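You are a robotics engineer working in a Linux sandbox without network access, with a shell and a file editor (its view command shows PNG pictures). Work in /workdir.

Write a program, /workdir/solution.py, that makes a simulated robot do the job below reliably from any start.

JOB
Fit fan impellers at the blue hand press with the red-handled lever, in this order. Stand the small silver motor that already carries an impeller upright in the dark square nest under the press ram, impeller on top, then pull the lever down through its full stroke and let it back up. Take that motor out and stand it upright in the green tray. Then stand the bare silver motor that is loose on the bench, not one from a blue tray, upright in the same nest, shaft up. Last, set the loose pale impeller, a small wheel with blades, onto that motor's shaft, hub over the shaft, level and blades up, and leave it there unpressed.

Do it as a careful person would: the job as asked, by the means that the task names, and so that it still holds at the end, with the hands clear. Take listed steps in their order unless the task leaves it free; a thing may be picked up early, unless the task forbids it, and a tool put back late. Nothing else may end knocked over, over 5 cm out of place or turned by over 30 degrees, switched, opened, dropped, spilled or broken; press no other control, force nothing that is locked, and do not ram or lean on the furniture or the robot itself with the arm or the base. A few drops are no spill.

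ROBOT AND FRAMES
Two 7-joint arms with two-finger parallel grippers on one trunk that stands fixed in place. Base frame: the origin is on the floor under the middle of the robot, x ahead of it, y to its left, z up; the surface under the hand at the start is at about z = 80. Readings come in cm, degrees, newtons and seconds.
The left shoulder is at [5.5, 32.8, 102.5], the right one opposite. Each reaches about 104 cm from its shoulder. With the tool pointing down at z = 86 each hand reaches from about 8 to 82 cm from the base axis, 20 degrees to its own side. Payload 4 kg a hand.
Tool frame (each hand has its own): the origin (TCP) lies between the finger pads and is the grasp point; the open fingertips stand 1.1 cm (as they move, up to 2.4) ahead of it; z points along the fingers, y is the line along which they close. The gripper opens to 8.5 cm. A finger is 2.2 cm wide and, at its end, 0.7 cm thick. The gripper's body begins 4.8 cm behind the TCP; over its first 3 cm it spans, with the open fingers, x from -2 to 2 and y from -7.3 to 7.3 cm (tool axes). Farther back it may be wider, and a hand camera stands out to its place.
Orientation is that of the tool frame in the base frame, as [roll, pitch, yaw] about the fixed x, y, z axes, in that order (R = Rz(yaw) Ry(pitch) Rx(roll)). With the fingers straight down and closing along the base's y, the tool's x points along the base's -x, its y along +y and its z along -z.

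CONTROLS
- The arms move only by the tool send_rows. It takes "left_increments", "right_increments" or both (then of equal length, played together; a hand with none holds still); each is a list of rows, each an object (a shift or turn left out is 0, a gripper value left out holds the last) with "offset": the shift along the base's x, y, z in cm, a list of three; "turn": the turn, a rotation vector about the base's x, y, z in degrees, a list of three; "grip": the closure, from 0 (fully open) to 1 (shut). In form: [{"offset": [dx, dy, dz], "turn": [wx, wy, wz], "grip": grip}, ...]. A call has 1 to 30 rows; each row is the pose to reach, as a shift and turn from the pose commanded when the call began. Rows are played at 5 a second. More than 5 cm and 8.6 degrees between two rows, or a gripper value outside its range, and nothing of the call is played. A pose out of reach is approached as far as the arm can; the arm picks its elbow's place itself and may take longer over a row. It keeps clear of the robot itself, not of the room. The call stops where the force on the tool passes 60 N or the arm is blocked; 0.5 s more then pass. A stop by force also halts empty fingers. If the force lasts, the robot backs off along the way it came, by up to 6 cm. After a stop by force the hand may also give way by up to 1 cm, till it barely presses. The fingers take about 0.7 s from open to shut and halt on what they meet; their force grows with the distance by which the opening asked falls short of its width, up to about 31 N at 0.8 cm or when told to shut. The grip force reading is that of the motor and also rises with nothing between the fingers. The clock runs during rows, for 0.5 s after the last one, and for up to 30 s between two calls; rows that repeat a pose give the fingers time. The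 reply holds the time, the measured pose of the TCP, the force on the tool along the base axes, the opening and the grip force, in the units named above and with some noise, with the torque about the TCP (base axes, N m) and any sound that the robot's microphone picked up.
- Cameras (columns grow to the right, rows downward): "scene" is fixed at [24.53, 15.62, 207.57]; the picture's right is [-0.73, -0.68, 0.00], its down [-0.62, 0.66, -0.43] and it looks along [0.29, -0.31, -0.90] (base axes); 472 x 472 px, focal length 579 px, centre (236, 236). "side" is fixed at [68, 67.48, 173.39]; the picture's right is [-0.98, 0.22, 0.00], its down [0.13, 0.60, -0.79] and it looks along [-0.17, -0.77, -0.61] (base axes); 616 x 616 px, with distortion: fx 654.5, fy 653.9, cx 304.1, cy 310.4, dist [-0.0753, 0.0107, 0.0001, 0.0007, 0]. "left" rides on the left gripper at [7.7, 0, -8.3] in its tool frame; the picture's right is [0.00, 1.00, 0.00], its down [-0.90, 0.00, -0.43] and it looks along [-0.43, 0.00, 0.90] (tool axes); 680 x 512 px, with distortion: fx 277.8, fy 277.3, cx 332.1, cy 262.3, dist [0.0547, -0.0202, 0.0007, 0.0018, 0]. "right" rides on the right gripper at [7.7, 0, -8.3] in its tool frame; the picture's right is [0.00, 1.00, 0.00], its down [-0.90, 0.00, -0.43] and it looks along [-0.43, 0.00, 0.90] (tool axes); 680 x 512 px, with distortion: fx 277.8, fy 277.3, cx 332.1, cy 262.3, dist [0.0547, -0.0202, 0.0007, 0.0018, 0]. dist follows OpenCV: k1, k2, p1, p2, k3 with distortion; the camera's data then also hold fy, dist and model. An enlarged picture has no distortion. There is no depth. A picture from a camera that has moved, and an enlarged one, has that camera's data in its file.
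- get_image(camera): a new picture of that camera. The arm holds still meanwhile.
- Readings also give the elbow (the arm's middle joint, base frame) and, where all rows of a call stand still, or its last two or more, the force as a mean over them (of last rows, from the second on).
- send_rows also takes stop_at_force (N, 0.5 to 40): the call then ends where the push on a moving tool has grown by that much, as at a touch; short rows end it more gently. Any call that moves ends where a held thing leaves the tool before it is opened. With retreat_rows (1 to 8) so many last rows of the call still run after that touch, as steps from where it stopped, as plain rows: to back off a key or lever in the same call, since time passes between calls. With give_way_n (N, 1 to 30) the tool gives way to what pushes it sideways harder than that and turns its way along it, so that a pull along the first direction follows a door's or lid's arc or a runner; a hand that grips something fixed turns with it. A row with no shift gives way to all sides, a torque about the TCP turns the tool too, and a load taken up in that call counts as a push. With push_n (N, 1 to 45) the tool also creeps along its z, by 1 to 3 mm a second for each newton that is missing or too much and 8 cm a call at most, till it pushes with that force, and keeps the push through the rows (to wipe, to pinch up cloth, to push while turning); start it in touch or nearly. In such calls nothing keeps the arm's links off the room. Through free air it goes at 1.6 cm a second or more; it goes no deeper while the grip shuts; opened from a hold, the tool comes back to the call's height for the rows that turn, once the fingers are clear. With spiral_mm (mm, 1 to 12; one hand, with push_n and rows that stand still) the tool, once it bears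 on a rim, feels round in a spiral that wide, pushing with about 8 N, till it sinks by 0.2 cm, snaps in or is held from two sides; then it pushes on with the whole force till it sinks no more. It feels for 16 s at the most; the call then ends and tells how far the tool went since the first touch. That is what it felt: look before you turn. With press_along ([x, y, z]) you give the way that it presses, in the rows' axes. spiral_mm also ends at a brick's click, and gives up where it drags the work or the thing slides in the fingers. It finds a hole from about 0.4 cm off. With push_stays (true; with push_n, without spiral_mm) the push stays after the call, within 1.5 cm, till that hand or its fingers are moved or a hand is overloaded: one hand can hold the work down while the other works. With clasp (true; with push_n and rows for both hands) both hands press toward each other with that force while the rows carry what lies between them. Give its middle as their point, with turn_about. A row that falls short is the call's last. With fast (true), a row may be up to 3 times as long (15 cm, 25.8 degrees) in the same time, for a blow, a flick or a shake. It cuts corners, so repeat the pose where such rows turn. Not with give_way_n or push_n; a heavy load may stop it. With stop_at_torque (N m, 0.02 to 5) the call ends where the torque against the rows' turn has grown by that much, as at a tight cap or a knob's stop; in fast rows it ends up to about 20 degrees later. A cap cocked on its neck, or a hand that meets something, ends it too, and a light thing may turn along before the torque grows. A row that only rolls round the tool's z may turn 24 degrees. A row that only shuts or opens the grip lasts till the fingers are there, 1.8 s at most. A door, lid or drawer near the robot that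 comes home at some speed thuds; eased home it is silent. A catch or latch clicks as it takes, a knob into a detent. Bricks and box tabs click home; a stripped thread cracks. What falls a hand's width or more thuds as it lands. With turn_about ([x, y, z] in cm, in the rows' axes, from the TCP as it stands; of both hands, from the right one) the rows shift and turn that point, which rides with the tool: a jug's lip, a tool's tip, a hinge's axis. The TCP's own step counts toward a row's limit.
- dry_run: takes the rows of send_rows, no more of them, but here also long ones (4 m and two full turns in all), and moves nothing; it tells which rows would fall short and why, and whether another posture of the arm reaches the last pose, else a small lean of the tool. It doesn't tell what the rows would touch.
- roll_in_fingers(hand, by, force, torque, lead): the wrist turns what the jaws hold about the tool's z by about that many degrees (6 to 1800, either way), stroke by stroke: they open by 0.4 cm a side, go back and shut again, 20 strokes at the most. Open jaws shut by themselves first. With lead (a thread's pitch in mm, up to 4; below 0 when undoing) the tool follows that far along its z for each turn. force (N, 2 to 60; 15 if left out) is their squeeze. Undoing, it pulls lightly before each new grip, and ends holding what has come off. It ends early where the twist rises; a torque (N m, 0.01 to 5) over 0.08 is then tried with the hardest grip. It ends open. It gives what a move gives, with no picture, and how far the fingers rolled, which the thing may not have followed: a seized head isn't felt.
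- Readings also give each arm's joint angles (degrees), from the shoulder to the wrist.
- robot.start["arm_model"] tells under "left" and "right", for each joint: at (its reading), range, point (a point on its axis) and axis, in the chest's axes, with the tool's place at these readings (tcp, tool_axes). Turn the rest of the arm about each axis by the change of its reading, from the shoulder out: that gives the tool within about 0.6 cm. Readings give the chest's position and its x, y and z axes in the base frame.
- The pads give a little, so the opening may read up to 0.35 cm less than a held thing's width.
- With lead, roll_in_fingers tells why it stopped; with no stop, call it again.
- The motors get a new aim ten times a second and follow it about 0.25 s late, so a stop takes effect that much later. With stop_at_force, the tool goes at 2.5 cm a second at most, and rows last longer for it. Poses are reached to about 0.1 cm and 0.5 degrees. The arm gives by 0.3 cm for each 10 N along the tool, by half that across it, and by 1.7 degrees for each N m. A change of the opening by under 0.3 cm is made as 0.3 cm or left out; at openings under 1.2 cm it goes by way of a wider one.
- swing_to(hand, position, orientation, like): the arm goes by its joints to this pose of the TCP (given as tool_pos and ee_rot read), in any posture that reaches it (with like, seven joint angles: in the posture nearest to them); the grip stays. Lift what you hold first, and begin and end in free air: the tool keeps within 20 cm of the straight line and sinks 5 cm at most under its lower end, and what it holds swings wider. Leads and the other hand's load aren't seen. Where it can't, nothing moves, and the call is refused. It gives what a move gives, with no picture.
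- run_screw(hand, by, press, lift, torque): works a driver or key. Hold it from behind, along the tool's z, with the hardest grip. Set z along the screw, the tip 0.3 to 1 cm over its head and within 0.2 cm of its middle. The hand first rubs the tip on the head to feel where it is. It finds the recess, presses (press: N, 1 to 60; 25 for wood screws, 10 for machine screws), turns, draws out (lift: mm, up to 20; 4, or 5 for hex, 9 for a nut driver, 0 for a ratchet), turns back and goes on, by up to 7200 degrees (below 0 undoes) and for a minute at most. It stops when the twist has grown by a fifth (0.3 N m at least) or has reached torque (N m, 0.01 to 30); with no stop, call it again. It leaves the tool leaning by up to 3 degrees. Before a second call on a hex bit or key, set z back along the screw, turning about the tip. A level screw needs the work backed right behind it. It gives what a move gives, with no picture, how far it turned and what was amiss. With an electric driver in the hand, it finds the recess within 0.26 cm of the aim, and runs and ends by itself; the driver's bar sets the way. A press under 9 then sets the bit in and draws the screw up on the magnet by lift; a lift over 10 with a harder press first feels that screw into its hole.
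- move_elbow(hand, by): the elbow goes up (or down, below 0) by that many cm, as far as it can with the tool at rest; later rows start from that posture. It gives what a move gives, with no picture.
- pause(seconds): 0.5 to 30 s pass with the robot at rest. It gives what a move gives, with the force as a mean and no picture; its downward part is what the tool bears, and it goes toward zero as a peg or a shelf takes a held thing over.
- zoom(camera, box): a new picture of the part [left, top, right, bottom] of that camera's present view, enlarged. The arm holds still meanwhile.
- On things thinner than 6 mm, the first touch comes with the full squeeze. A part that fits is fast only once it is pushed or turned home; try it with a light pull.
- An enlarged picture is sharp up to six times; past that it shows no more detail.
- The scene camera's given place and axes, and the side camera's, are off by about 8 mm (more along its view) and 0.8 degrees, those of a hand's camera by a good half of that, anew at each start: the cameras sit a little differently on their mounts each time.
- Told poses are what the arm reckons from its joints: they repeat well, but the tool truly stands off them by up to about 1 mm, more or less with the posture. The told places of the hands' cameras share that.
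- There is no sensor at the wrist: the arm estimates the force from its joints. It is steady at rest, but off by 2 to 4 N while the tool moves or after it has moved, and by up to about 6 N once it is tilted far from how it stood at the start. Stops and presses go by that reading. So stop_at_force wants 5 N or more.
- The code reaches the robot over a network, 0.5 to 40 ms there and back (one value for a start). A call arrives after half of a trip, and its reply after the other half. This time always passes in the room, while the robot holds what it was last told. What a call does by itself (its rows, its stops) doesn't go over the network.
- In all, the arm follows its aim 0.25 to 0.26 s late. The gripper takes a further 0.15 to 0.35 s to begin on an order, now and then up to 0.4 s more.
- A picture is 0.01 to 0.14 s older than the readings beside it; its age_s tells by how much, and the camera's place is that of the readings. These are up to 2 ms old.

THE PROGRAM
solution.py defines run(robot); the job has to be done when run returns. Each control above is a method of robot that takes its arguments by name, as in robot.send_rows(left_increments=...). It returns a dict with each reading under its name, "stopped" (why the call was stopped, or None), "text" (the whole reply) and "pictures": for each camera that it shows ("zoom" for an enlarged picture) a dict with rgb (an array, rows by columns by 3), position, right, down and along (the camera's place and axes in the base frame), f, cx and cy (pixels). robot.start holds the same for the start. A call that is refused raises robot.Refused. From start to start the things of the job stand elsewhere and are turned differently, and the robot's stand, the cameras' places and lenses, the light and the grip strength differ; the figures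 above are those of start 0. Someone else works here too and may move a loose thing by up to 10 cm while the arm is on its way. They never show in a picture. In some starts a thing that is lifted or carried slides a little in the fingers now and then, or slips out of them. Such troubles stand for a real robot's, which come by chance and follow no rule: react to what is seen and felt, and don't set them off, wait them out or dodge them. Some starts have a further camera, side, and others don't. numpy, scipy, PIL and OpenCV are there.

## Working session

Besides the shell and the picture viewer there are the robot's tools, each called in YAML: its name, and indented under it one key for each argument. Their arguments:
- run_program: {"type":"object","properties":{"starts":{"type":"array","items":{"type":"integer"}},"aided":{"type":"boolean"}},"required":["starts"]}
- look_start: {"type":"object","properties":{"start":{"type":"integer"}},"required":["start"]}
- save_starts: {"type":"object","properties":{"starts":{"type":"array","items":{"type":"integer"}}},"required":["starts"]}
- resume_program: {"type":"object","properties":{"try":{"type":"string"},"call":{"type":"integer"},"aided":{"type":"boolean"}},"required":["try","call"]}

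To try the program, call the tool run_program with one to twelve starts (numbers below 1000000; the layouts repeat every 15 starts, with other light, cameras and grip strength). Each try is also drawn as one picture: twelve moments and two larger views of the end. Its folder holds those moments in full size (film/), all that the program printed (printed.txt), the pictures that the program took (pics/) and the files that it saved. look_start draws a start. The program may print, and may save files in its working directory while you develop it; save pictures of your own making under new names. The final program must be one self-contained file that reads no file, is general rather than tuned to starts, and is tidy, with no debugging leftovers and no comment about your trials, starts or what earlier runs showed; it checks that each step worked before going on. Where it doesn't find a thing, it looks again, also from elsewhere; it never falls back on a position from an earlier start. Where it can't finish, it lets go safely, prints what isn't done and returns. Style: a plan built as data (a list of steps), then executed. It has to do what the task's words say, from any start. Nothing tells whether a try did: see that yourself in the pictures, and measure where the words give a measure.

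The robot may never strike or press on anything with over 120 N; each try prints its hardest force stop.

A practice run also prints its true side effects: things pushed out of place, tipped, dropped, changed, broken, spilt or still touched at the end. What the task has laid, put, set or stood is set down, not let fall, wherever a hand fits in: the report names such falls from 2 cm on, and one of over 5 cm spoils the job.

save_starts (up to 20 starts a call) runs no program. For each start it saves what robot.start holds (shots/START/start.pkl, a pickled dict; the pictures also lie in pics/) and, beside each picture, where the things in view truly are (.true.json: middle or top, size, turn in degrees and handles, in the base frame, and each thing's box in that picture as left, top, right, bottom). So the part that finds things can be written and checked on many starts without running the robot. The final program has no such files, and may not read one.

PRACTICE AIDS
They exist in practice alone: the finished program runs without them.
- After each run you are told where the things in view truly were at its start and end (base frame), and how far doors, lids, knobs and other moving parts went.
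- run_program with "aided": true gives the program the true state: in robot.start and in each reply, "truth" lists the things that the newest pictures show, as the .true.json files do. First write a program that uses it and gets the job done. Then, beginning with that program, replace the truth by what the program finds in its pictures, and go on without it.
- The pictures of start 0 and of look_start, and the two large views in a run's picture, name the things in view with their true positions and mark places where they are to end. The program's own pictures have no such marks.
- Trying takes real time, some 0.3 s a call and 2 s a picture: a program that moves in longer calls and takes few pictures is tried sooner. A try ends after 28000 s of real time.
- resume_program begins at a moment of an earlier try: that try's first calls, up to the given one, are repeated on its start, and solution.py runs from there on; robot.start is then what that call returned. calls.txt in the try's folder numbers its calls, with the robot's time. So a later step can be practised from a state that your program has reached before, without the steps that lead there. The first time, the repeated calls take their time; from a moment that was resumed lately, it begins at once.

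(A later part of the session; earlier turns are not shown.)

```bash
cd /workdir; cat src/p5_job.py
```

```text
# ------------------------------------------------------------------------------------- the places

HOVER = 6.8  # how far over a grip the hand waits and looks


class Place:
    """Where a part is to stand: the spots (x, y, z, approach) on offer, and whether a part sits there."""
    standoff, height = 0.0, 0.8  # how far before and above the spot the carrying ends
    tolerance = 0.25  # how far beside the spot a part may be let go
    grips = slice(None)  # which of a part's grips suit the place

    def renew(self, scene, spot):
        """The spot after a last look from close by; None if another has to be chosen."""
        return spot

    def viewpoint(self, scene, tool):
        """Where the hand goes from the pose in which it let go, to look at the result."""
        return tool + [0, 0, HOVER, 0]


class Nest(Place):
    grips = slice(1)

    def spots(self, scene):
        return grid(*scene.press.at[:, None], scene.press.yaw + spaced(-35, 35, 5))

    def holds(self, scene, pose):
        offset = pose.at - scene.press.at
        return np.hypot(*offset[:2]) < 0.45 and abs(offset[2]) < 0.3 and pose.lean < 5

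    def viewpoint(self, scene, tool=None):
        return BY_THE_BODY.tool(np.r_[scene.press.at + HOVER * UP, scene.press.yaw])


class Tray(Place):
    def spots(self, scene):
        reach = TRAY_HALF - TRAY_WALL - 3.2
        feet = scene.tray.place(grid(spaced(-reach[0], reach[0], 1.4), spaced(-reach[1], reach[1], 1.6), [TRAY_FLOOR]))
        return np.vstack([grid(*foot[:, None], spaced(-130, 40, 7.5)) for foot in feet])

    def holds(self, scene, pose):
        inside = scene.tray.local(pose.at)
        return np.all(np.abs(inside[:2]) < TRAY_HALF - TRAY_WALL - 1.2) and inside[2] < 1.0 and pose.lean < 6

    def renew(self, scene, spot):
        before = scene.tray
        scene.check_tray(scene.picture())
        if scene.tray is None:
            raise Trouble("the tray is not where it was")
        return spot if scene.tray is before else None


class Shaft(Place):
    standoff, height, tolerance, grips = 8.0, -3.5, 0.035, slice(1)

    def spots(self, scene):
        return grid(*scene.parts[BARE].place([0, 0, SHAFT_TIP])[:, None], scene.press.yaw + spaced(-8, 8, 4))

    def holds(self, scene, pose):
        offset = pose.at - scene.parts[BARE].place([0, 0, SHAFT_TIP])
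        return np.hypot(*offset[:2]) < 0.3 and abs(offset[2]) < 0.4 and pose.lean < 6

    def renew(self, scene, spot):
        """Only check that the motor stands where the steeper look from above has found it."""
        seen = scene.measure(BARE, [scene.parts[BARE]], [0.6, 0.6, 0.05, 0, 0, 0])
        if seen is None or np.linalg.norm(seen.at - scene.parts[BARE].at) > 0.4:
            del scene.parts[BARE]
            raise Trouble("the bare motor is not where it was")
        return spot

    def viewpoint(self, scene, tool):
        return tool + np.r_[2 * UP - 7 * heading(tool[3]), 0]


class OpenBench(Place):
    """Free bench near a point, from where a part can be taken with level fingers."""

    def __init__(self, near):
        self.near = near

    def roomy(self, scene, feet):
        around = np.vstack([ring(radius, 0, 24) for radius in (2, 4, 6)])
        return Room(scene).limits(np.column_stack([feet, np.zeros(len(feet))]), around, 1.0)[0] < scene.level

    def spots(self, scene):
        feet = grid(*(self.near[:2, None] + spaced(-21, 21, 3)), [scene.level])
        inland = ndimage.distance_transform_edt(scene.bench) * CELL
        feet = feet[[inland[cell_of(foot)] > 6 for foot in feet]]
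        feet = feet[self.roomy(scene, feet) & (scene.ground(BARE, feet) == scene.level)]
        return np.vstack([np.empty((0, 4))] + [grid(*foot[:, None], spaced(-180, 120, 20)) for foot in feet])

    def holds(self, scene, pose):
        return np.linalg.norm(pose.at - self.near) > 1 and pose.lean < 5


# ---------------------------------------------------------------------------------------- the job

CARRY_GAP, TRAVEL_HEIGHT, LEVER_TILT, LOOKOUT_TILT = 1.7, 10.0, 87, 36
HOME = np.array([47.0, -7.0, 102.0, -45.0])  # free air in front of the machines, where the wrist changes its bend
LOOKOUTS = np.array([[[42, 26, 108, -5], [42, 2, 108, 0], [42, -22, 108, -15]],
                     [[36, -12, 108, -20], [36, 12, 108, -5], [36, 36, 108, 0]]], float)


class NoWay(Trouble):
    """The part cannot be taken where it stands in a way that suits its place."""


@dataclass
class Load:
    """The part in the hand, with its pose in the tool's frame."""
    kind: Kind
    grip: Grip
    pose: Pose


class Job:
    def __init__(self, robot):
        self.robot = robot
        self.arm = Arm(robot, "left")
        self.scene = Scene(robot, self.arm)
        self.load = None
        self.nest_gauged = False  # whether the nest's height was measured on the motor in it

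    # Moving about

    @property
    def here(self):
        return np.r_[self.arm.position, self.arm.yaw]

    def follow(self, path, tilts, step):
        """Go along planned poses at an even pace, with a short rest at either end."""
        lengths = np.linalg.norm(np.diff(path, axis=0) * [1, 1, 1, 0.45], axis=1)
        along = np.r_[0, np.cumsum(lengths)]
        table = np.column_stack([path, np.linspace(*tilts, len(path))])
        marks = np.r_[0, spaced(0, along[-1], step), along[-1]]
        rows = np.column_stack([np.interp(marks, along, column) for column in table.T])
        self.arm.follow([(row[:3], tool_axes(*row[3:])) for row in rows], 1.05 * step)

    def cross(self, goal, tilt):
        """Take the empty hand to a pose (x, y, z, yaw), over the low things and round the tall ones."""
        tilts = (self.arm.tilt, tilt)
        if np.any(np.abs(self.here - goal) > [0.4, 0.4, 0.4, 1.5]) or abs(tilts[0] - tilt) > 1.5:
            cloud = np.vstack([hand_cloud(each, self.arm.opening) for each in tilts])
            lowest = max(self.scene.level + TRAVEL_HEIGHT, min(self.here[2], goal[2]))
            path = route(self.arm, Room(self.scene), self.here, goal, cloud, tilt, lowest)
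            if path is None:
                raise Trouble("no free way for the hand")
            self.follow(np.vstack([self.here, path, goal]), tilts, 3.5)
        self.arm.raise_elbow()

    def travel(self, goal, tilt, opening):
        """Go to a pose, by way of home if the wrist has to bend the other way for it."""
        angles = self.arm.reading("joint angles")
        if (angles[5] > 0) != (tilt < STEEP) or abs(angles[4]) > 135:
            self.cross(HOME, 0 if self.arm.tilt < STEEP else 70)
            self.arm.swing(self.arm.posture(HOME, tilt))
        self.cross(goal, tilt)
        if abs(self.arm.opening - opening) > 0.3:
            self.arm.set_opening(opening)

    # Looking

    def get_ready(self):
        """Turn the right arm aside, bring the left one into its working posture and look over the bench."""
        other = Arm(self.robot, "right")
        angles = other.reading("joint angles")
        wanted = -70 * np.sign(other.model_axes[0, 2])
        first = np.clip(angles[0] + wanted, *(other.limits[0] + [6, -6])) - angles[0]
        angles[0] += first
        angles[2] += (wanted - first) * np.sign(other.model_axes[0, 2] * other.model_axes[2, 2])
        other.swing(angles)
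        self.arm.swing(self.arm.posture(LOOKOUTS[0, 0], LOOKOUT_TILT))
        self.survey()

    def survey(self):
        """Look over the bench from high up; from further places as long as something is missing."""
        scene, pictures = self.scene, []
        if scene.clutter is not None:
            self.travel(LOOKOUTS[0, 0], LOOKOUT_TILT, FULL_OPENING)
        for lookouts in LOOKOUTS:
            for lookout in lookouts:
                self.follow(np.array([self.here, lookout]), (LOOKOUT_TILT, LOOKOUT_TILT), 4.0)
                if scene.mounting is None:
                    scene.calibrate()
                if scene.mounting is not None:
                    pictures.append(scene.look())
            if scene.press is not None:
                if scene.clutter is None:
                    scene.find_press(pictures)
                scene.find_tray(pictures)
                scene.map_bench(pictures)
                if scene.tray is not None and len(scene.parts) == len(scene.loose):
                    return
        if scene.press is None:
            raise Trouble("the press is not to be seen")

    def find(self, kind, place):
        """Make sure that the part and its place are known."""
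        def known():
            return kind in self.scene.parts and (self.scene.tray is not None or not isinstance(place, Tray))

        if not known():
            self.survey()
        if not known():
            raise Trouble(f"the {kind.name if kind not in self.scene.parts else 'green tray'} is not to be seen")

    # Taking and setting down

    def rate(self, room, grip, poses, rise):
        """A cost for each hand pose: low with room round the fingers and the arm far from its limits."""
        slack = np.minimum(*(self.arm.slack(poses[:, :3] + up * UP, poses[:, 3], grip.tilt) for up in (0, rise)))
        clearance = room.clearance(poses, hand_cloud(grip.tilt, grip.opening), rise)
        cost = 15 / np.maximum(clearance, 0.01) + 2.5 * np.maximum(5 - slack, 0)
        return np.where((clearance > 0) & (slack > 0), cost, np.inf)

    def carrying_way(self, room, kind, grip, start, spot, place):
        goal = grip.tool(spot) - place.standoff * np.r_[heading(spot[3]), 0] + [0, 0, place.height, 0]
        cloud = hand_cloud(grip.tilt, grip.width, kind, grip, sag=CARRY_GAP - 1)
        path = route(self.arm, room, start, goal, cloud, grip.tilt, self.scene.level + grip.up + CARRY_GAP)
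        if path is not None and path[-1, 2] < goal[2]:
            path[:, 2] = np.maximum(path[:, 2], goal[2] - np.linalg.norm(path[:, :2] - goal[:2], axis=1))
        return path

    def pair(self, kind, grip, starts, costs, place):
        """Of the hand poses to start from and the place's spots, the best two that have a way between them."""
        room, spots = Room(self.scene, without=kind), place.spots(self.scene)
        costs = (costs[:, None] + np.linalg.norm((starts[:, None] - spots) * [0.3, 0.3, 0, 0.12], axis=-1)
                 + self.rate(room, grip, grip.tool(spots), 1.0 if place.standoff else HOVER))
        for _ in range(5):
            if not np.isfinite(costs).any():
                break
            start, spot = np.unravel_index(costs.argmin(), costs.shape)
            if self.carrying_way(room, kind, grip, starts[start], spots[spot], place) is not None:
                return starts[start], spots[spot]
            costs[np.ix_(np.abs(starts[:, 3] - starts[start, 3]) < 20, np.abs(spots[:, 3] - spots[spot, 3]) < 20)] = np.inf
        return None

    def choose(self, kind, place):
        """The grip, the direction to take the part from, and the spot to set it on."""
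        room, foot, press = Room(self.scene, without=kind), self.scene.parts[kind].at, self.scene.press
        under_ram = np.linalg.norm((foot - press.at)[:2]) < 4
        takes = grid(*foot[:, None], press.yaw + spaced(-45, 45, 5) if under_ram else spaced(-180, 120, 5))
        for grip in kind.grips[place.grips]:
            found = self.pair(kind, grip, grip.tool(takes), self.rate(room, grip, grip.tool(takes), HOVER), place)
            if found:
                return grip, found[0][3], found[1]
        raise NoWay(f"no free way to take the {kind.name} and set it down")

    def approach(self, kind, place):
        """Hover over the part until what is seen there agrees with the plan; None if it needs no moving."""
        for _ in range(6):
            self.find(kind, place)
            if place.holds(self.scene, self.scene.parts[kind]):
                return None
            grip, yaw, spot = self.choose(kind, place)
            parts, tray = dict(self.scene.parts), self.scene.tray
            self.travel(grip.tool(np.r_[parts[kind].at + HOVER * UP, yaw]), grip.tilt, grip.opening)
            self.scene.look(closely=kind)
            if len(self.scene.parts) < len(parts) or tray is not None and self.scene.tray is None:
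                self.survey()
            elif self.scene.tray is tray and all(each in parts and np.linalg.norm(pose.at - parts[each].at) < 0.6
                                                 for each, pose in self.scene.parts.items()):
                return grip, yaw, spot
        raise Trouble(f"the {kind.name} does not stay put")

    def take(self, kind, grip, yaw):
        """From hovering, sink round the part and close the fingers on it."""
        part = self.scene.parts[kind]
        position, axes = grip.tool(np.r_[part.at, yaw])[:3], tool_axes(yaw, grip.tilt)
        self.arm.follow([(position + (HOVER - 1) * UP, axes)], 1.0)
        if self.arm.send([(position + height * UP, axes) for height in spaced(HOVER - 1.4, 0, 0.45)], stop_at_force=9):
            raise Trouble("the fingers met something on their way down")
        self.arm.set_opening(0)
        self.load = Load(kind, grip, self.arm.pose.relative(part))
        self.scene.loose.remove(kind)
        del self.scene.parts[kind]
        if not self.holding():
            raise Trouble(f"the fingers did not close on the {kind.name}")

    def holding(self):
        width = self.load.grip.width if self.load else np.nan
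        return max(width - 0.65, width / 2) < self.arm.opening < width + 0.35

    def in_hand(self):
        """The pose of the held part, as the camera shows it; it may have slid down and tipped forward."""
        kind, tool = self.load.kind, self.arm.pose
        if not self.holding():
            raise Trouble(f"the {kind.name} has left the fingers")
        last, side = tool.carry(self.load.pose), np.cross(UP, heading(self.arm.yaw))
        if self.load.grip.hides:
            return last
        pivot = tool.at + self.load.grip.back * heading(self.arm.yaw)
        guesses = [Pose(pivot + turn(lean * side) @ (last.at - drop * UP - pivot), turn(lean * side) @ last.axes)
                   for lean in (0, 10, 20, 30, -10) for drop in (0, 0.5, 1.0, 1.5)]
        pose = self.scene.measure(kind, guesses, [0.5, 0.5, 0.5, 6, 6, 10], 4.5)
        if pose is None:
            raise Trouble(f"the {kind.name} is not seen in the fingers")
        self.load.pose = tool.relative(pose)
        return pose

    def carry(self, place, spot=None):
        """Bring the held part close to a spot of the place, choosing another if need be."""
        kind, grip = self.load.kind, self.load.grip
        for _ in range(3):
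            if spot is None:
                spot = (self.pair(kind, grip, self.here[None], np.zeros(1), place) or (None, None))[1]
            path = None if spot is None else self.carrying_way(Room(self.scene), kind, grip, self.here, spot, place)
            if path is not None:
                self.follow(np.vstack([self.here, path]), (grip.tilt, grip.tilt), 1.8)
                spot = place.renew(self.scene, spot)
                if spot is not None:
                    return spot
            spot = None
        raise Trouble(f"no free way to carry the {kind.name}")

    def set_down(self, place, spot):
        """Level the held part, bring its foot over the spot, lower it until it bears and let go."""
        kind, grip, arm = self.load.kind, self.load.grip, self.arm
        held = self.in_hand()
        for _ in range(3):
            levelling = turn(np.degrees(np.cross(held.axes[:, 2], UP)) * (1.5 < held.lean < 6))
            axes, target = levelling @ arm.axes, spot[:3] + levelling @ (arm.position - held.at)
            low = 0.5 + kind.bulk[0][0] * np.sin(np.radians(held.lean))
            over = max(arm.position[2] - target[2], low + 0.3) * UP
            arm.follow([(np.r_[arm.position[:2], target[2]] + over, axes), (target + over, axes), (target + low * UP, axes)], 1.0)
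            held = self.in_hand()
            log("  off", held.at - spot[:3])
            if np.linalg.norm(held.at - spot[:3] - low * UP) < 0.25:
                break
        miss = (held.at - spot[:3]) * [1, 1, 0]
        for left in reversed(range(6)):
            if not arm.lower_to_touch(low + 0.8, -0.8 * miss):
                raise Trouble(f"the {kind.name} met nothing to stand on")
            miss = (arm.pose.carry(self.load.pose).at - spot[:3]) * [1, 1, 0]
            log("  touch", arm.pose.carry(self.load.pose).at - spot[:3], arm.reading("force"))
            if np.linalg.norm(miss) < place.tolerance or not left:
                break
            arm.shift(low * UP)
        if held.lean > 6:
            arm.set_opening(grip.width + 0.4)
            arm.follow([(grip.tool(np.r_[spot[:3], arm.yaw])[:3] - 0.1 * UP, arm.axes)], 0.15)
        self.let_go()
        self.scene.parts[kind] = standing(spot[:3])

    def let_go(self):
        self.arm.set_opening(self.load.grip.opening)
        self.scene.loose.append(self.load.kind)
        self.load = None

    def put(self, kind, place):
        """Move a part to a place, and look that it sits there."""
        plan = self.approach(kind, place)
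        if plan is not None:
            grip, yaw, spot = plan
            self.take(kind, grip, yaw)
            spot = self.carry(place, spot)
            self.set_down(place, spot)
            try:
                viewpoint = place.viewpoint(self.scene, grip.tool(spot))
                self.arm.shift((viewpoint[2] - self.here[2]) * UP, 0.6)
                self.cross(viewpoint, grip.tilt)
            except Trouble:
                del self.scene.parts[kind]
                raise
            self.scene.look(closely=kind)
            if kind not in self.scene.parts or not place.holds(self.scene, self.scene.parts[kind]):
                raise Trouble(f"the {kind.name} does not sit right")

    def move(self, kind, place):
        """Put a part in its place, by way of the open bench if it is hemmed in."""
        try:
            self.put(kind, place)
        except NoWay:
            self.put(kind, OpenBench(self.scene.parts[kind].at))
            self.put(kind, place)

    # The lever

    def lever_pose(self, angle, aim):
        """The hand as a fork round the handle, pointing along aim, with the lever pulled by that angle."""
        elevation = np.radians(LEVER_REST + angle)
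        handle = self.scene.press.axes @ [np.cos(elevation), 0, np.sin(elevation)]
        closing = unit(np.cross(aim, handle))
        position = self.scene.press.place(LEVER_PIVOT) + LEVER_GRIP * handle - 0.5 * aim
        return position, np.column_stack([np.cross(closing, aim), closing, aim])

    def lever_angle(self, aim):
        x, _, z = self.scene.press.local(self.arm.position + 0.5 * aim) - LEVER_PIVOT
        return np.degrees(np.arctan2(z, x)) % 360 - LEVER_REST

    def pull_lever(self):
        """Pull the lever to its stop with the fingers loosely round the handle, and guide it back."""
        def slack(yaw):
            aim = pointing(yaw, LEVER_TILT)
            positions = [self.lever_pose(angle, aim)[0] for angle in (0, 35, 70, 106)]
            return self.arm.slack(np.array(positions + [positions[0] - 21 * aim]), yaw, LEVER_TILT).min()

        yaw = max(self.scene.press.yaw + spaced(-30, -60, 5), key=slack)
        aim = pointing(yaw, LEVER_TILT)
        position, axes = self.lever_pose(0, aim)
        self.travel(np.r_[position - 21 * aim, yaw], LEVER_TILT, 6.5)
        self.arm.follow([(position - 7 * aim, axes)], 2.5)
        if self.arm.send([(position - gap * aim, axes) for gap in spaced(6.5, 0, 0.5)], stop_at_force=10):
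            raise Trouble("the fingers met something beside the handle")
        self.arm.set_opening(3.4)

        def sweep(first, last):
            poses = [self.lever_pose(angle, aim) for angle in spaced(first, last, 3 if last < 90 else 0.75)[1:]]
            return self.arm.send(poses, origin=self.lever_pose(first, aim))

        angle, reached, at_stop = 0, 0, False
        for goal in [87, *range(99, 120, 3)]:
            if sweep(angle, goal):
                angle = self.lever_angle(aim)
                break
            gained, angle, reached = self.lever_angle(aim) - reached, goal, self.lever_angle(aim)
            force = np.linalg.norm(self.arm.reading("force"))
            log("lever", goal, reached, force)
            at_stop = reached > LEVER_STROKE - 1.5 and gained < 1.2 or reached > LEVER_STROKE + 2.5
            if at_stop or force > 48:
                break
        sweep(angle, 80)
        sweep(80, 0)
        self.arm.set_opening(6.5)
        self.arm.follow([(position - 7 * aim, axes), (position - 21 * aim, tool_axes(yaw, LEVER_TILT))], 2.5)
        if reached < LEVER_STROKE - 1.5:
            raise Trouble("the lever did not go through its stroke")

    def wheel_in_nest(self):
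        """How much higher than an unpressed one the impeller in the nest seems."""
        self.travel(Nest().viewpoint(self.scene), BY_THE_BODY.tilt, BY_THE_BODY.opening)
        above = self.scene.locate(FITTED, self.scene.parts[FITTED])
        if FITTED not in self.scene.parts:
            raise Trouble("the motor is not seen in the nest")
        log("wheel height", above)
        return above

    def press_impeller(self):
        """Work the lever, and look that the impeller went down the shaft."""
        if not self.nest_gauged:
            self.scene.press.at[2] += self.wheel_in_nest()
            self.nest_gauged = True
        self.pull_lever()
        if self.wheel_in_nest() > (PRESSED.wheel - FITTED.wheel) / 2:
            raise Trouble("the impeller was not pressed on")
        self.scene.parts[PRESSED] = self.scene.parts.pop(FITTED)
        self.scene.loose[self.scene.loose.index(FITTED)] = PRESSED

    # Getting clear

    def stand_clear(self):
        """Lift the empty hand over the low things and draw it back a little, as far as the arm allows."""
        goal = np.r_[self.here[:2], max(self.here[2], self.scene.level + TRAVEL_HEIGHT + 1), self.here[3]]
        goals = goal - np.outer([4, 2, 0], np.r_[heading(goal[3]), 0])
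        slack = self.arm.slack(goals[:, :3], goal[3], self.arm.tilt)
        self.cross(goals[np.minimum(slack, 1).argmax()], self.arm.tilt)

    def recover(self):
        """After trouble: stand what is still held on the bench, get clear and look again."""
        if self.holding():
            try:
                bench = OpenBench(self.arm.position)
                self.set_down(bench, self.carry(bench))
            except Trouble:
                if self.holding():
                    self.arm.lower_to_touch(self.arm.position[2] - self.scene.level - 1.5)
        if self.load is not None:
            self.let_go()
        if self.scene.clutter is not None:
            self.stand_clear()
            self.scene.look()


# --------------------------------------------------------------------------------------- the plan

@dataclass(frozen=True)
class Step:
    """One step of the job; one that rests on the last has that one checked again before a new attempt."""
    words: str
    action: Callable
    arguments: tuple = ()
    rests_on_last: bool = False


PLAN = [
    Step("look over the bench", Job.get_ready),
    Step("stand the motor that carries an impeller in the nest", Job.move, (FITTED, Nest())),
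    Step("pull the lever through its stroke and let it back up", Job.press_impeller, rests_on_last=True),
    Step("stand that motor in the green tray", Job.move, (PRESSED, Tray())),
    Step("stand the bare motor in the nest", Job.move, (BARE, Nest())),
    Step("set the loose impeller on its shaft", Job.move, (WHEEL, Shaft()), rests_on_last=True),
    Step("take the hand away", Job.stand_clear),
]
ATTEMPTS = 5


def attempt(robot, job, steps):
    """Carry out the steps; after trouble, get into a safe state. Tells whether all went well."""
    try:
        for step in steps:
            step.action(job, *step.arguments)
        return True
    except (Trouble, robot.Refused) as trouble:
        print(f"Trouble while trying to {step.words}: {trouble}.")
        log("at", job.here, job.arm.opening)
    try:
        job.recover()
    except (Trouble, robot.Refused) as trouble:
        print(f"Trouble while getting clear: {trouble}.")
    return False


def run(robot):
    job = Job(robot)
    LOG.job = job
    for number, step in enumerate(PLAN):
        again = PLAN[number - step.rests_on_last:number + 1]
        if not any(attempt(robot, job, again if count else [step]) for count in range(ATTEMPTS)):
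            print("Not done: " + "; ".join(each.words for each in PLAN[number:]) + ".")
            return
        log("DONE", step.words)
    print("The job is done.")
```

```bash
cd /workdir; cat src/p3c_scene.py src/p4_plan.py
```

```text
# -------------------------------------------------------------------------------------- the scene

BENCH_LEVEL = 80.0  # about; it is measured at the press


def pale_face(kind):
    """Height, radius and pattern of the pale face by which a part shows from above."""
    if kind.wheel is None:
        return MOTOR_BODY, 0.9, MOTOR_PATTERN
    return kind.wheel + 0.6, 1.9, WHEEL_PATTERN


def best_place(scores, height):
    cell = np.unravel_index(scores.argmax(), MAP_SHAPE)
    return MAP_POINTS[cell] + height * UP, cell


class Scene:
    """What is known of the bench, and the looks of the hand's camera that keep it up to date."""

    def __init__(self, robot, arm):
        self.robot, self.arm = robot, arm
        self.lens = robot.start["pictures"][arm.side]
        self.mounting = self.press = self.tray = self.bench = self.clutter = None
        self.loose = [FITTED, WHEEL, BARE]  # the parts that are not in the hand
        self.parts = {}  # poses of those whose place is known

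    @property
    def level(self):
        return BENCH_LEVEL if self.press is None else self.press.at[2] - NEST_HEIGHT

    # Pictures

    def calibrate(self):
        """Find how the camera truly sits on the hand, from where it shows the finger pads."""
        self.arm.settle()
        width, height = np.shape(self.lens["rgb"])[1::-1]
        box = [0.19 * width, 0.53 * height, 0.81 * width, height]
        data = self.robot.zoom(camera=self.arm.side, box=box)["pictures"]["zoom"]
        told = Pose(np.array(data["position"]),
                    Rotation.from_matrix(np.column_stack([data["right"], data["down"], data["along"]])).as_matrix())
        pictures, pads, random = [Picture(data, told)], pad_model(self.arm.opening), np.random.default_rng(0)
        best = self.arm.pose, 0.0
        for attempt in range(600):
            middle, spread = (best[0].at, 0.3) if attempt % 2 else (self.arm.position, 0.6)
            guess = Pose(middle + spread * random.normal(size=3), self.arm.axes)
            best = max(best, fit(pads, guess, pictures, [0.6] * 6, 0.5), key=share_of)
            if attempt > 60 and share_of(best) > 0.68:
                self.mounting = fit(pads, best[0], pictures, [0.6] * 6, 0.1)[0].relative(told)
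                return

    def picture(self, around=None, radius=4.0):
        """A new picture, or an enlarged one round a point; None if that point is out of view."""
        self.arm.settle()
        camera, hand = self.arm.pose.carry(self.mounting), [(gripper_model(self.arm.opening), self.arm.pose)]
        if around is None:
            return Picture(self.robot.get_image(camera=self.arm.side)["pictures"][self.arm.side], camera, hand)
        view = Picture(self.lens, camera)
        pixels = view.project(around + ring(radius, 0, 12) @ camera.axes.T)
        if not view.inside(view.project(around)):
            return None
        box = np.clip([pixels.min(0), pixels.max(0)], 0, view.size).ravel().tolist()
        return Picture(self.robot.zoom(camera=self.arm.side, box=box)["pictures"]["zoom"], camera, hand)

    def things(self, without=None):
        """The known things as models and poses, to tell what they hide."""
        known = [(PRESS_MODEL, self.press), (TRAY_MODEL, self.tray)]
        known += [(BULKS[kind], pose) for kind, pose in self.parts.items() if kind is not without]
        return [(model, pose) for model, pose in known if pose is not None and model is not without]

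    def shown(self, picture, colour, points, without):
        """What share of the points show a colour; not a number if too few of them are in view."""
        pixels = picture.project(points)
        seen = picture.inside(pixels)
        for model, pose in picture.hand + self.things(without):
            seen &= ~model.hides(pose.local(points), pose.local(picture.camera.at))
        return picture.sample(picture.colours[colour], pixels[None, seen]).mean() if seen.sum() >= 12 else np.nan

    # The press, the tray and the rest of the bench

    def find_press(self, pictures):
        scores, yaws = match(pictures, "blue", self.level + NEST_HEIGHT + PLATE[4], PRESS_PATTERN, spaced(-40, 40, 8))
        at, cell = best_place(scores, self.level + NEST_HEIGHT)
        if scores[cell] > 0.6:
            pose = standing(at, yaws[cell])
            for reach, rise in ((1.2, 0), (0.5, 0.7 * (len(pictures) > 1))):
                pose, share = fit(PRESS_MODEL, pose, pictures, [1, 1, rise, 0, 0, 4], reach, self.things(PRESS_MODEL))
            log("press", scores[cell], share, pose.at, pose.yaw)
            if share > 0.25:
                self.press = pose

    def find_tray(self, pictures):
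        scores, yaws = match(pictures, "tray", self.level + 2.5, TRAY_PATTERN, spaced(0, 175, 5))
        at, cell = best_place(scores, self.level)
        log("tray score", scores[cell])
        self.tray = self.fit_tray(standing(at, yaws[cell]), pictures) if scores[cell] > 0.5 else None

    def fit_tray(self, guess, pictures):
        pose, share = fit(TRAY_MODEL, guess, pictures, [0.7, 0.7, 0, 0, 0, 3], 0.8, self.things(TRAY_MODEL))
        log("tray", share, pose.at, pose.yaw)
        return pose if share > 0.3 else None

    def check_tray(self, picture):
        """Search for the tray anew if its rim is not where it was."""
        x, y = TRAY_HALF - TRAY_WALL
        rim = np.vstack([grid(spaced(-x, x, 1), [-y, y], [TRAY_HEIGHT]), grid([-x, x], spaced(-y, y, 1), [TRAY_HEIGHT])])
        if self.tray is not None and self.shown(picture, "tray", self.tray.place(rim), TRAY_MODEL) < 0.7:
            log("tray gone")
            self.find_tray([picture])

    def map_bench(self, pictures):
        """Map the bench's top, a bluer green than the floor, and whatever unknown stands on it."""
        views = [each.chart(np.dstack([each.colours["green"], each.colours["green"] * each.colours["blueness"],
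                                       np.ones_like(each.past_hand)])
                            * (each.past_hand * each.uncovered(self.things()))[..., None], self.level)
                 for each in pictures]
        green, blueness, seen = np.moveaxis(sum(views), -1, 0)
        blueness = blueness / np.maximum(green, 0.1)
        mat = (green > 0.5) & (blueness > np.median(blueness[green > 0.5]) - 0.04)
        outline = np.vstack([MAP_POINTS[ndimage.binary_opening(mat, disc(1.5))], self.press.place(rectangle(*PLATE))])
        self.bench = draw(np.zeros(MAP_SHAPE, np.uint8), outline, 1) > 0
        self.clutter = ndimage.binary_opening(self.bench & (seen > 0.8) & (green < 0.4), disc(1.0))

    def ground(self, kind, points):
        """The height of what a part would rest on at these places."""
        x, y, _ = np.moveaxis(self.press.local(points), -1, 0)
        heights = np.full(x.shape, self.level)
        if self.tray is not None:
            heights[np.all(np.abs(self.tray.local(points)[..., :2]) < TRAY_HALF, -1)] += TRAY_FLOOR
        heights[(x > PLATE[0]) & (x < PLATE[1]) & (np.abs(y) < PLATE[3])] = self.press.at[2] + PLATE[4]
        heights[np.maximum(np.abs(x), np.abs(y)) < NEST_HALF] = self.press.at[2] + NEST_RIM * (kind is WHEEL)
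        if kind is WHEEL and BARE in self.parts:
            tip = self.parts[BARE].place([0, 0, SHAFT_TIP])
            heights[np.linalg.norm((points - tip)[..., :2], axis=-1) < 1.0] = tip[2]
        return heights

    # The parts

    def measure(self, kind, guesses, freedom, radius=4.0):
        """The pose of a part, fitted in an enlarged picture from one of the guesses; None if none fits."""
        picture = self.picture(guesses[0].place(pale_face(kind)[0] * UP), radius)
        model, least, good = (MOTOR_MODEL, 0.3, 0.45) if kind.wheel is None else (WHEEL_MODEL, 0.38, 0.55)
        spins, best = [0] if kind.wheel is None else np.arange(4) * BLADE_PITCH / 4, (None, least)
        lift, others = (kind.wheel or 0) * UP, self.things(kind)
        for guess in guesses if picture else []:
            best = max([best] + [fit(model, guess.carry(standing(lift, spin)), [picture], freedom, 0.6, others)
                                 for spin in spins], key=share_of)
            if share_of(best) > good:
                break
        if best[0] is None:
            log("no fit", kind.name, guesses[0].at)
            return None
        pose, share = fit(model, best[0], [picture], freedom, 0.15, others)
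        pose = pose.carry(standing(-lift))
        log(kind.name, round(share, 2), pose.at, pose.lean)
        return pose

    def locate(self, kind, guess):
        """Measure a part near a guess and keep its pose; gives how far it seems to be above its ground."""
        self.parts.pop(kind, None)
        pose = self.measure(kind, [guess], [0.6, 0.6, 0.6, 3, 3, 10])
        if pose is None:
            return None
        face = pale_face(kind)[0] * UP
        sight = pose.place(face) - self.arm.pose.place(self.mounting.at)
        above = pose.place(face)[2] - face[2] - self.ground(kind, pose.at[None])[0]
        if abs(above) < 0.8 and pose.lean < 5:
            self.parts[kind] = standing(pose.place(face) - face - above * sight / sight[2])
            log("   snapped", self.parts[kind].at)
        elif abs(above) < 1.5:
            self.parts[kind] = pose
        return above

    def search(self, kind, picture):
        """Look for a part all over a picture: on the bench, on the press and on the bare motor."""
        height, _, pattern = pale_face(kind)
        ground, candidates = self.ground(kind, MAP_POINTS), []
        wheels = [(BULKS[each], pose) for each, pose in self.parts.items() if each is not BARE]
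        for level in self.level + np.array([0.1, NEST_HEIGHT - 0.2, NEST_HEIGHT + SHAFT_TIP]):
            here = np.abs(ground - level) < 0.8
            if here.any():
                scores = match([picture], "pale", level + height, pattern, others=wheels)[0] * here
                peaks = (scores > 0.62) & (scores == cv2.dilate(scores, disc(3)))
                candidates += zip(scores[peaks], MAP_POINTS[peaks] + level * UP)
        for score, at in sorted(candidates, key=lambda each: -each[0])[:3]:
            if kind not in self.parts:
                log("candidate", kind.name, score, at)
                self.locate(kind, standing(at))

    def look(self, closely=None):
        """Take a picture: measure one part, forget what has left its place and search for what is missing."""
        picture = self.picture()
        if self.press is None:
            self.find_press([picture])
        if self.press is not None:
            self.check_tray(picture)
            if closely in self.parts:
                self.locate(closely, self.parts[closely])
            for kind, pose in list(self.parts.items()):
                height, radius, _ = pale_face(kind)
                if kind is not closely and self.shown(picture, "green", pose.place(ring(radius, height, 16)), kind) > 0.6:
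                    log("gone", kind.name)
                    del self.parts[kind]
            for kind in self.loose:
                if kind not in self.parts:
                    self.search(kind, picture)
        return picture


# ------------------------------------------------------------------------------- finding the way

MARGINS = (1.5, 1.0, 0.6, 0.25)


def hand_cloud(tilt, opening, held=None, grip=None, sag=0.0):
    """Points on the hand and on what it holds, from the TCP: ahead, to the left, up."""
    tip, inner, knuckle = pad_tip(opening), opening / 2, 4.6 + 0.32 * opening
    points = [grid([-1.1, 1.1], [inner, inner + 0.75], spaced(tip - 3.75, tip, 1.0))]
    sides = [-1, 1] if tilt < STEEP else [-1]
    for z in spaced(tip - 3.2, -7.8, 1.0):
        outer = np.interp(-z, [3.2 - tip, 4.8], [inner + 1.4, knuckle])
        across = spaced(0 if z < -4.8 else inner, outer, 1.2)
        points.append(grid(np.multiply(sides, 1.95 if z < -3 else 1.35), across, [z]))
    for z in np.r_[spaced(-7.8, -20, 1.3), -23, -27, -31, -35]:
        body = ring(3.8 if z > -12.5 else 4.7, z, 16)
        points.append(body if tilt < STEEP else body[body[:, 0] < 0.01])
    points.append(grid([-5.4], [0, 1.3, 2.6], spaced(-12.2, -8.5, 1.3)))
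    points += [grid([6.4, 9.8], [0, 1.5], [-11.4, -8.2]), grid([7.6], [0, 4.5], [-15, -12.6])]
    points = np.vstack(points)
    points = np.unique(np.vstack([points, points * [1, -1, 1]]).round(3), axis=0) @ tool_axes(0, tilt).T
    if held:
        body = [ring(radius, z, 12) for radius, bottom, top in held.bulk for z in (bottom - sag, top)]
        points = np.vstack([points, np.vstack(body) + [grip.back, 0, -grip.up]])
    return points


class Room:
    """Maps of how high things stand on the bench and how low they hang over it."""

    def __init__(self, scene, without=None):
        self.level = scene.level
        self.floor = np.full(MAP_SHAPE, -np.inf, np.float32)
        self.ceiling = np.full(MAP_SHAPE, np.inf, np.float32)
        self.grown = {}
        solids = [scene.press.place(rectangle(*box)) for box in PRESS_STANDING]
        solids += [scene.press.place(rectangle(-NEST_OUTER, NEST_OUTER, -NEST_OUTER, NEST_OUTER, NEST_RIM))]
        if scene.tray is not None:
            solids += [scene.tray.place(wall) for wall in tray_walls(TRAY_HEIGHT)]
        for kind, pose in scene.parts.items():
            if kind is not without:
                solids += [pose.place(np.vstack([ring(radius, z, 16) for z in (bottom, top)]))
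                           for radius, bottom, top in kind.bulk]
        for solid in sorted(solids, key=lambda points: points[:, 2].max()):
            draw(self.floor, solid, solid[:, 2].max())
        for box in reversed(PRESS_HANGING):
            solid = scene.press.place(rectangle(*box))
            draw(self.ceiling, solid, solid[0, 2])
        self.floor[scene.clutter] = self.level + 40

    def limits(self, poses, cloud, margin):
        """Lowest and highest TCP height at each pose that keeps this far beside everything."""
        if margin not in self.grown:
            self.grown[margin] = cv2.dilate(self.floor, disc(margin)), cv2.erode(self.ceiling, disc(margin))
        floor, ceiling = self.grown[margin]
        yaw = np.radians(poses[..., 3:]).astype(np.float32)
        ahead, left, up = cloud.T.astype(np.float32)
        cells = ((poses[..., :2] - MAP_CORNER) / CELL + 0.5).astype(np.float32)
        row = cells[..., :1] + (np.cos(yaw) * ahead - np.sin(yaw) * left) / CELL
        column = cells[..., 1:] + (np.sin(yaw) * ahead + np.cos(yaw) * left) / CELL
        cell = (np.clip(row, 0, MAP_SHAPE[0] - 1).astype(np.int32) * MAP_SHAPE[1]
                + np.clip(column, 0, MAP_SHAPE[1] - 1).astype(np.int32))
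        return (floor.ravel()[cell] - up).max(-1), (ceiling.ravel()[cell] - up).min(-1)

    def clearance(self, poses, cloud, rise):
        """The widest margin with which the hand can stand at each pose and rise from it; 0 if none."""
        best = np.zeros(len(poses))
        for margin in reversed(MARGINS):
            low, high = self.limits(poses, cloud, margin)
            best[(low + min(margin, 0.35) <= poses[:, 2]) & (poses[:, 2] + rise + 0.5 <= high)] = margin
        return best


def route(arm, room, start, goal, cloud, tilt, lowest):
    """A curve of poses (x, y, z, yaw) from over the start to over the goal, short and low.

    Carrying low keeps a slip from becoming a fall. Curves with two free control points are
    compared; each gets the least height that clears what is under the hand.
    """
    def curves(controls, count):
        t = np.linspace(0, 1, count)[:, None]
        return (start + t * (goal - start) + 3 * t * (1 - t) ** 2 * controls[:, :1]
                + 3 * t ** 2 * (1 - t) * controls[:, 1:])

    def lifted(paths, margin):
        low, high = room.limits(paths, cloud, margin)
        low = ndimage.maximum_filter1d(np.maximum(low + 1.0, lowest), 2, axis=1)
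        steps = np.linalg.norm(np.diff(paths, axis=1) * [1, 1, 0, 0.2], axis=-1)
        along = np.cumsum(np.pad(steps, ((0, 0), (1, 0))), axis=1)
        paths[..., 2] = (low[:, None] - np.abs(along[:, None] - along[..., None])).max(-1)
        slack = arm.slack(paths[..., :3], paths[..., 3], tilt)
        cost = np.sum(steps * (1 + 0.7 * (paths[:, 1:, 2] - lowest) + np.maximum(2 - slack[:, 1:], 0)), axis=1)
        allowed = np.minimum(slack[:, [0, -1]].min(axis=1, keepdims=True) - 0.5, 0)
        blocked = (paths[..., 2] > np.minimum(high - 0.5, lowest + 20)) | (slack < allowed)
        return np.where(blocked.any(axis=1) | (goal[2] > high[:, -1]), np.inf, cost)

    random = np.random.default_rng(0)
    for margin in MARGINS:
        controls = random.normal(size=(300, 2, 4)) * [20, 20, 0, 40] * np.linspace(0, 1, 300)[:, None, None]
        costs = lifted(curves(controls, 24), margin)
        nearby = controls[costs.argmin()] + random.normal(size=(100, 2, 4)) * [3, 3, 0, 8]
        controls, costs = np.vstack([controls, nearby]), np.r_[costs, lifted(curves(nearby, 24), margin)]
        paths = curves(controls[np.argsort(costs)[:12]], 100)
        costs = lifted(paths, margin)
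        if np.isfinite(costs.min()):
            return paths[costs.argmin()]
    return None
```

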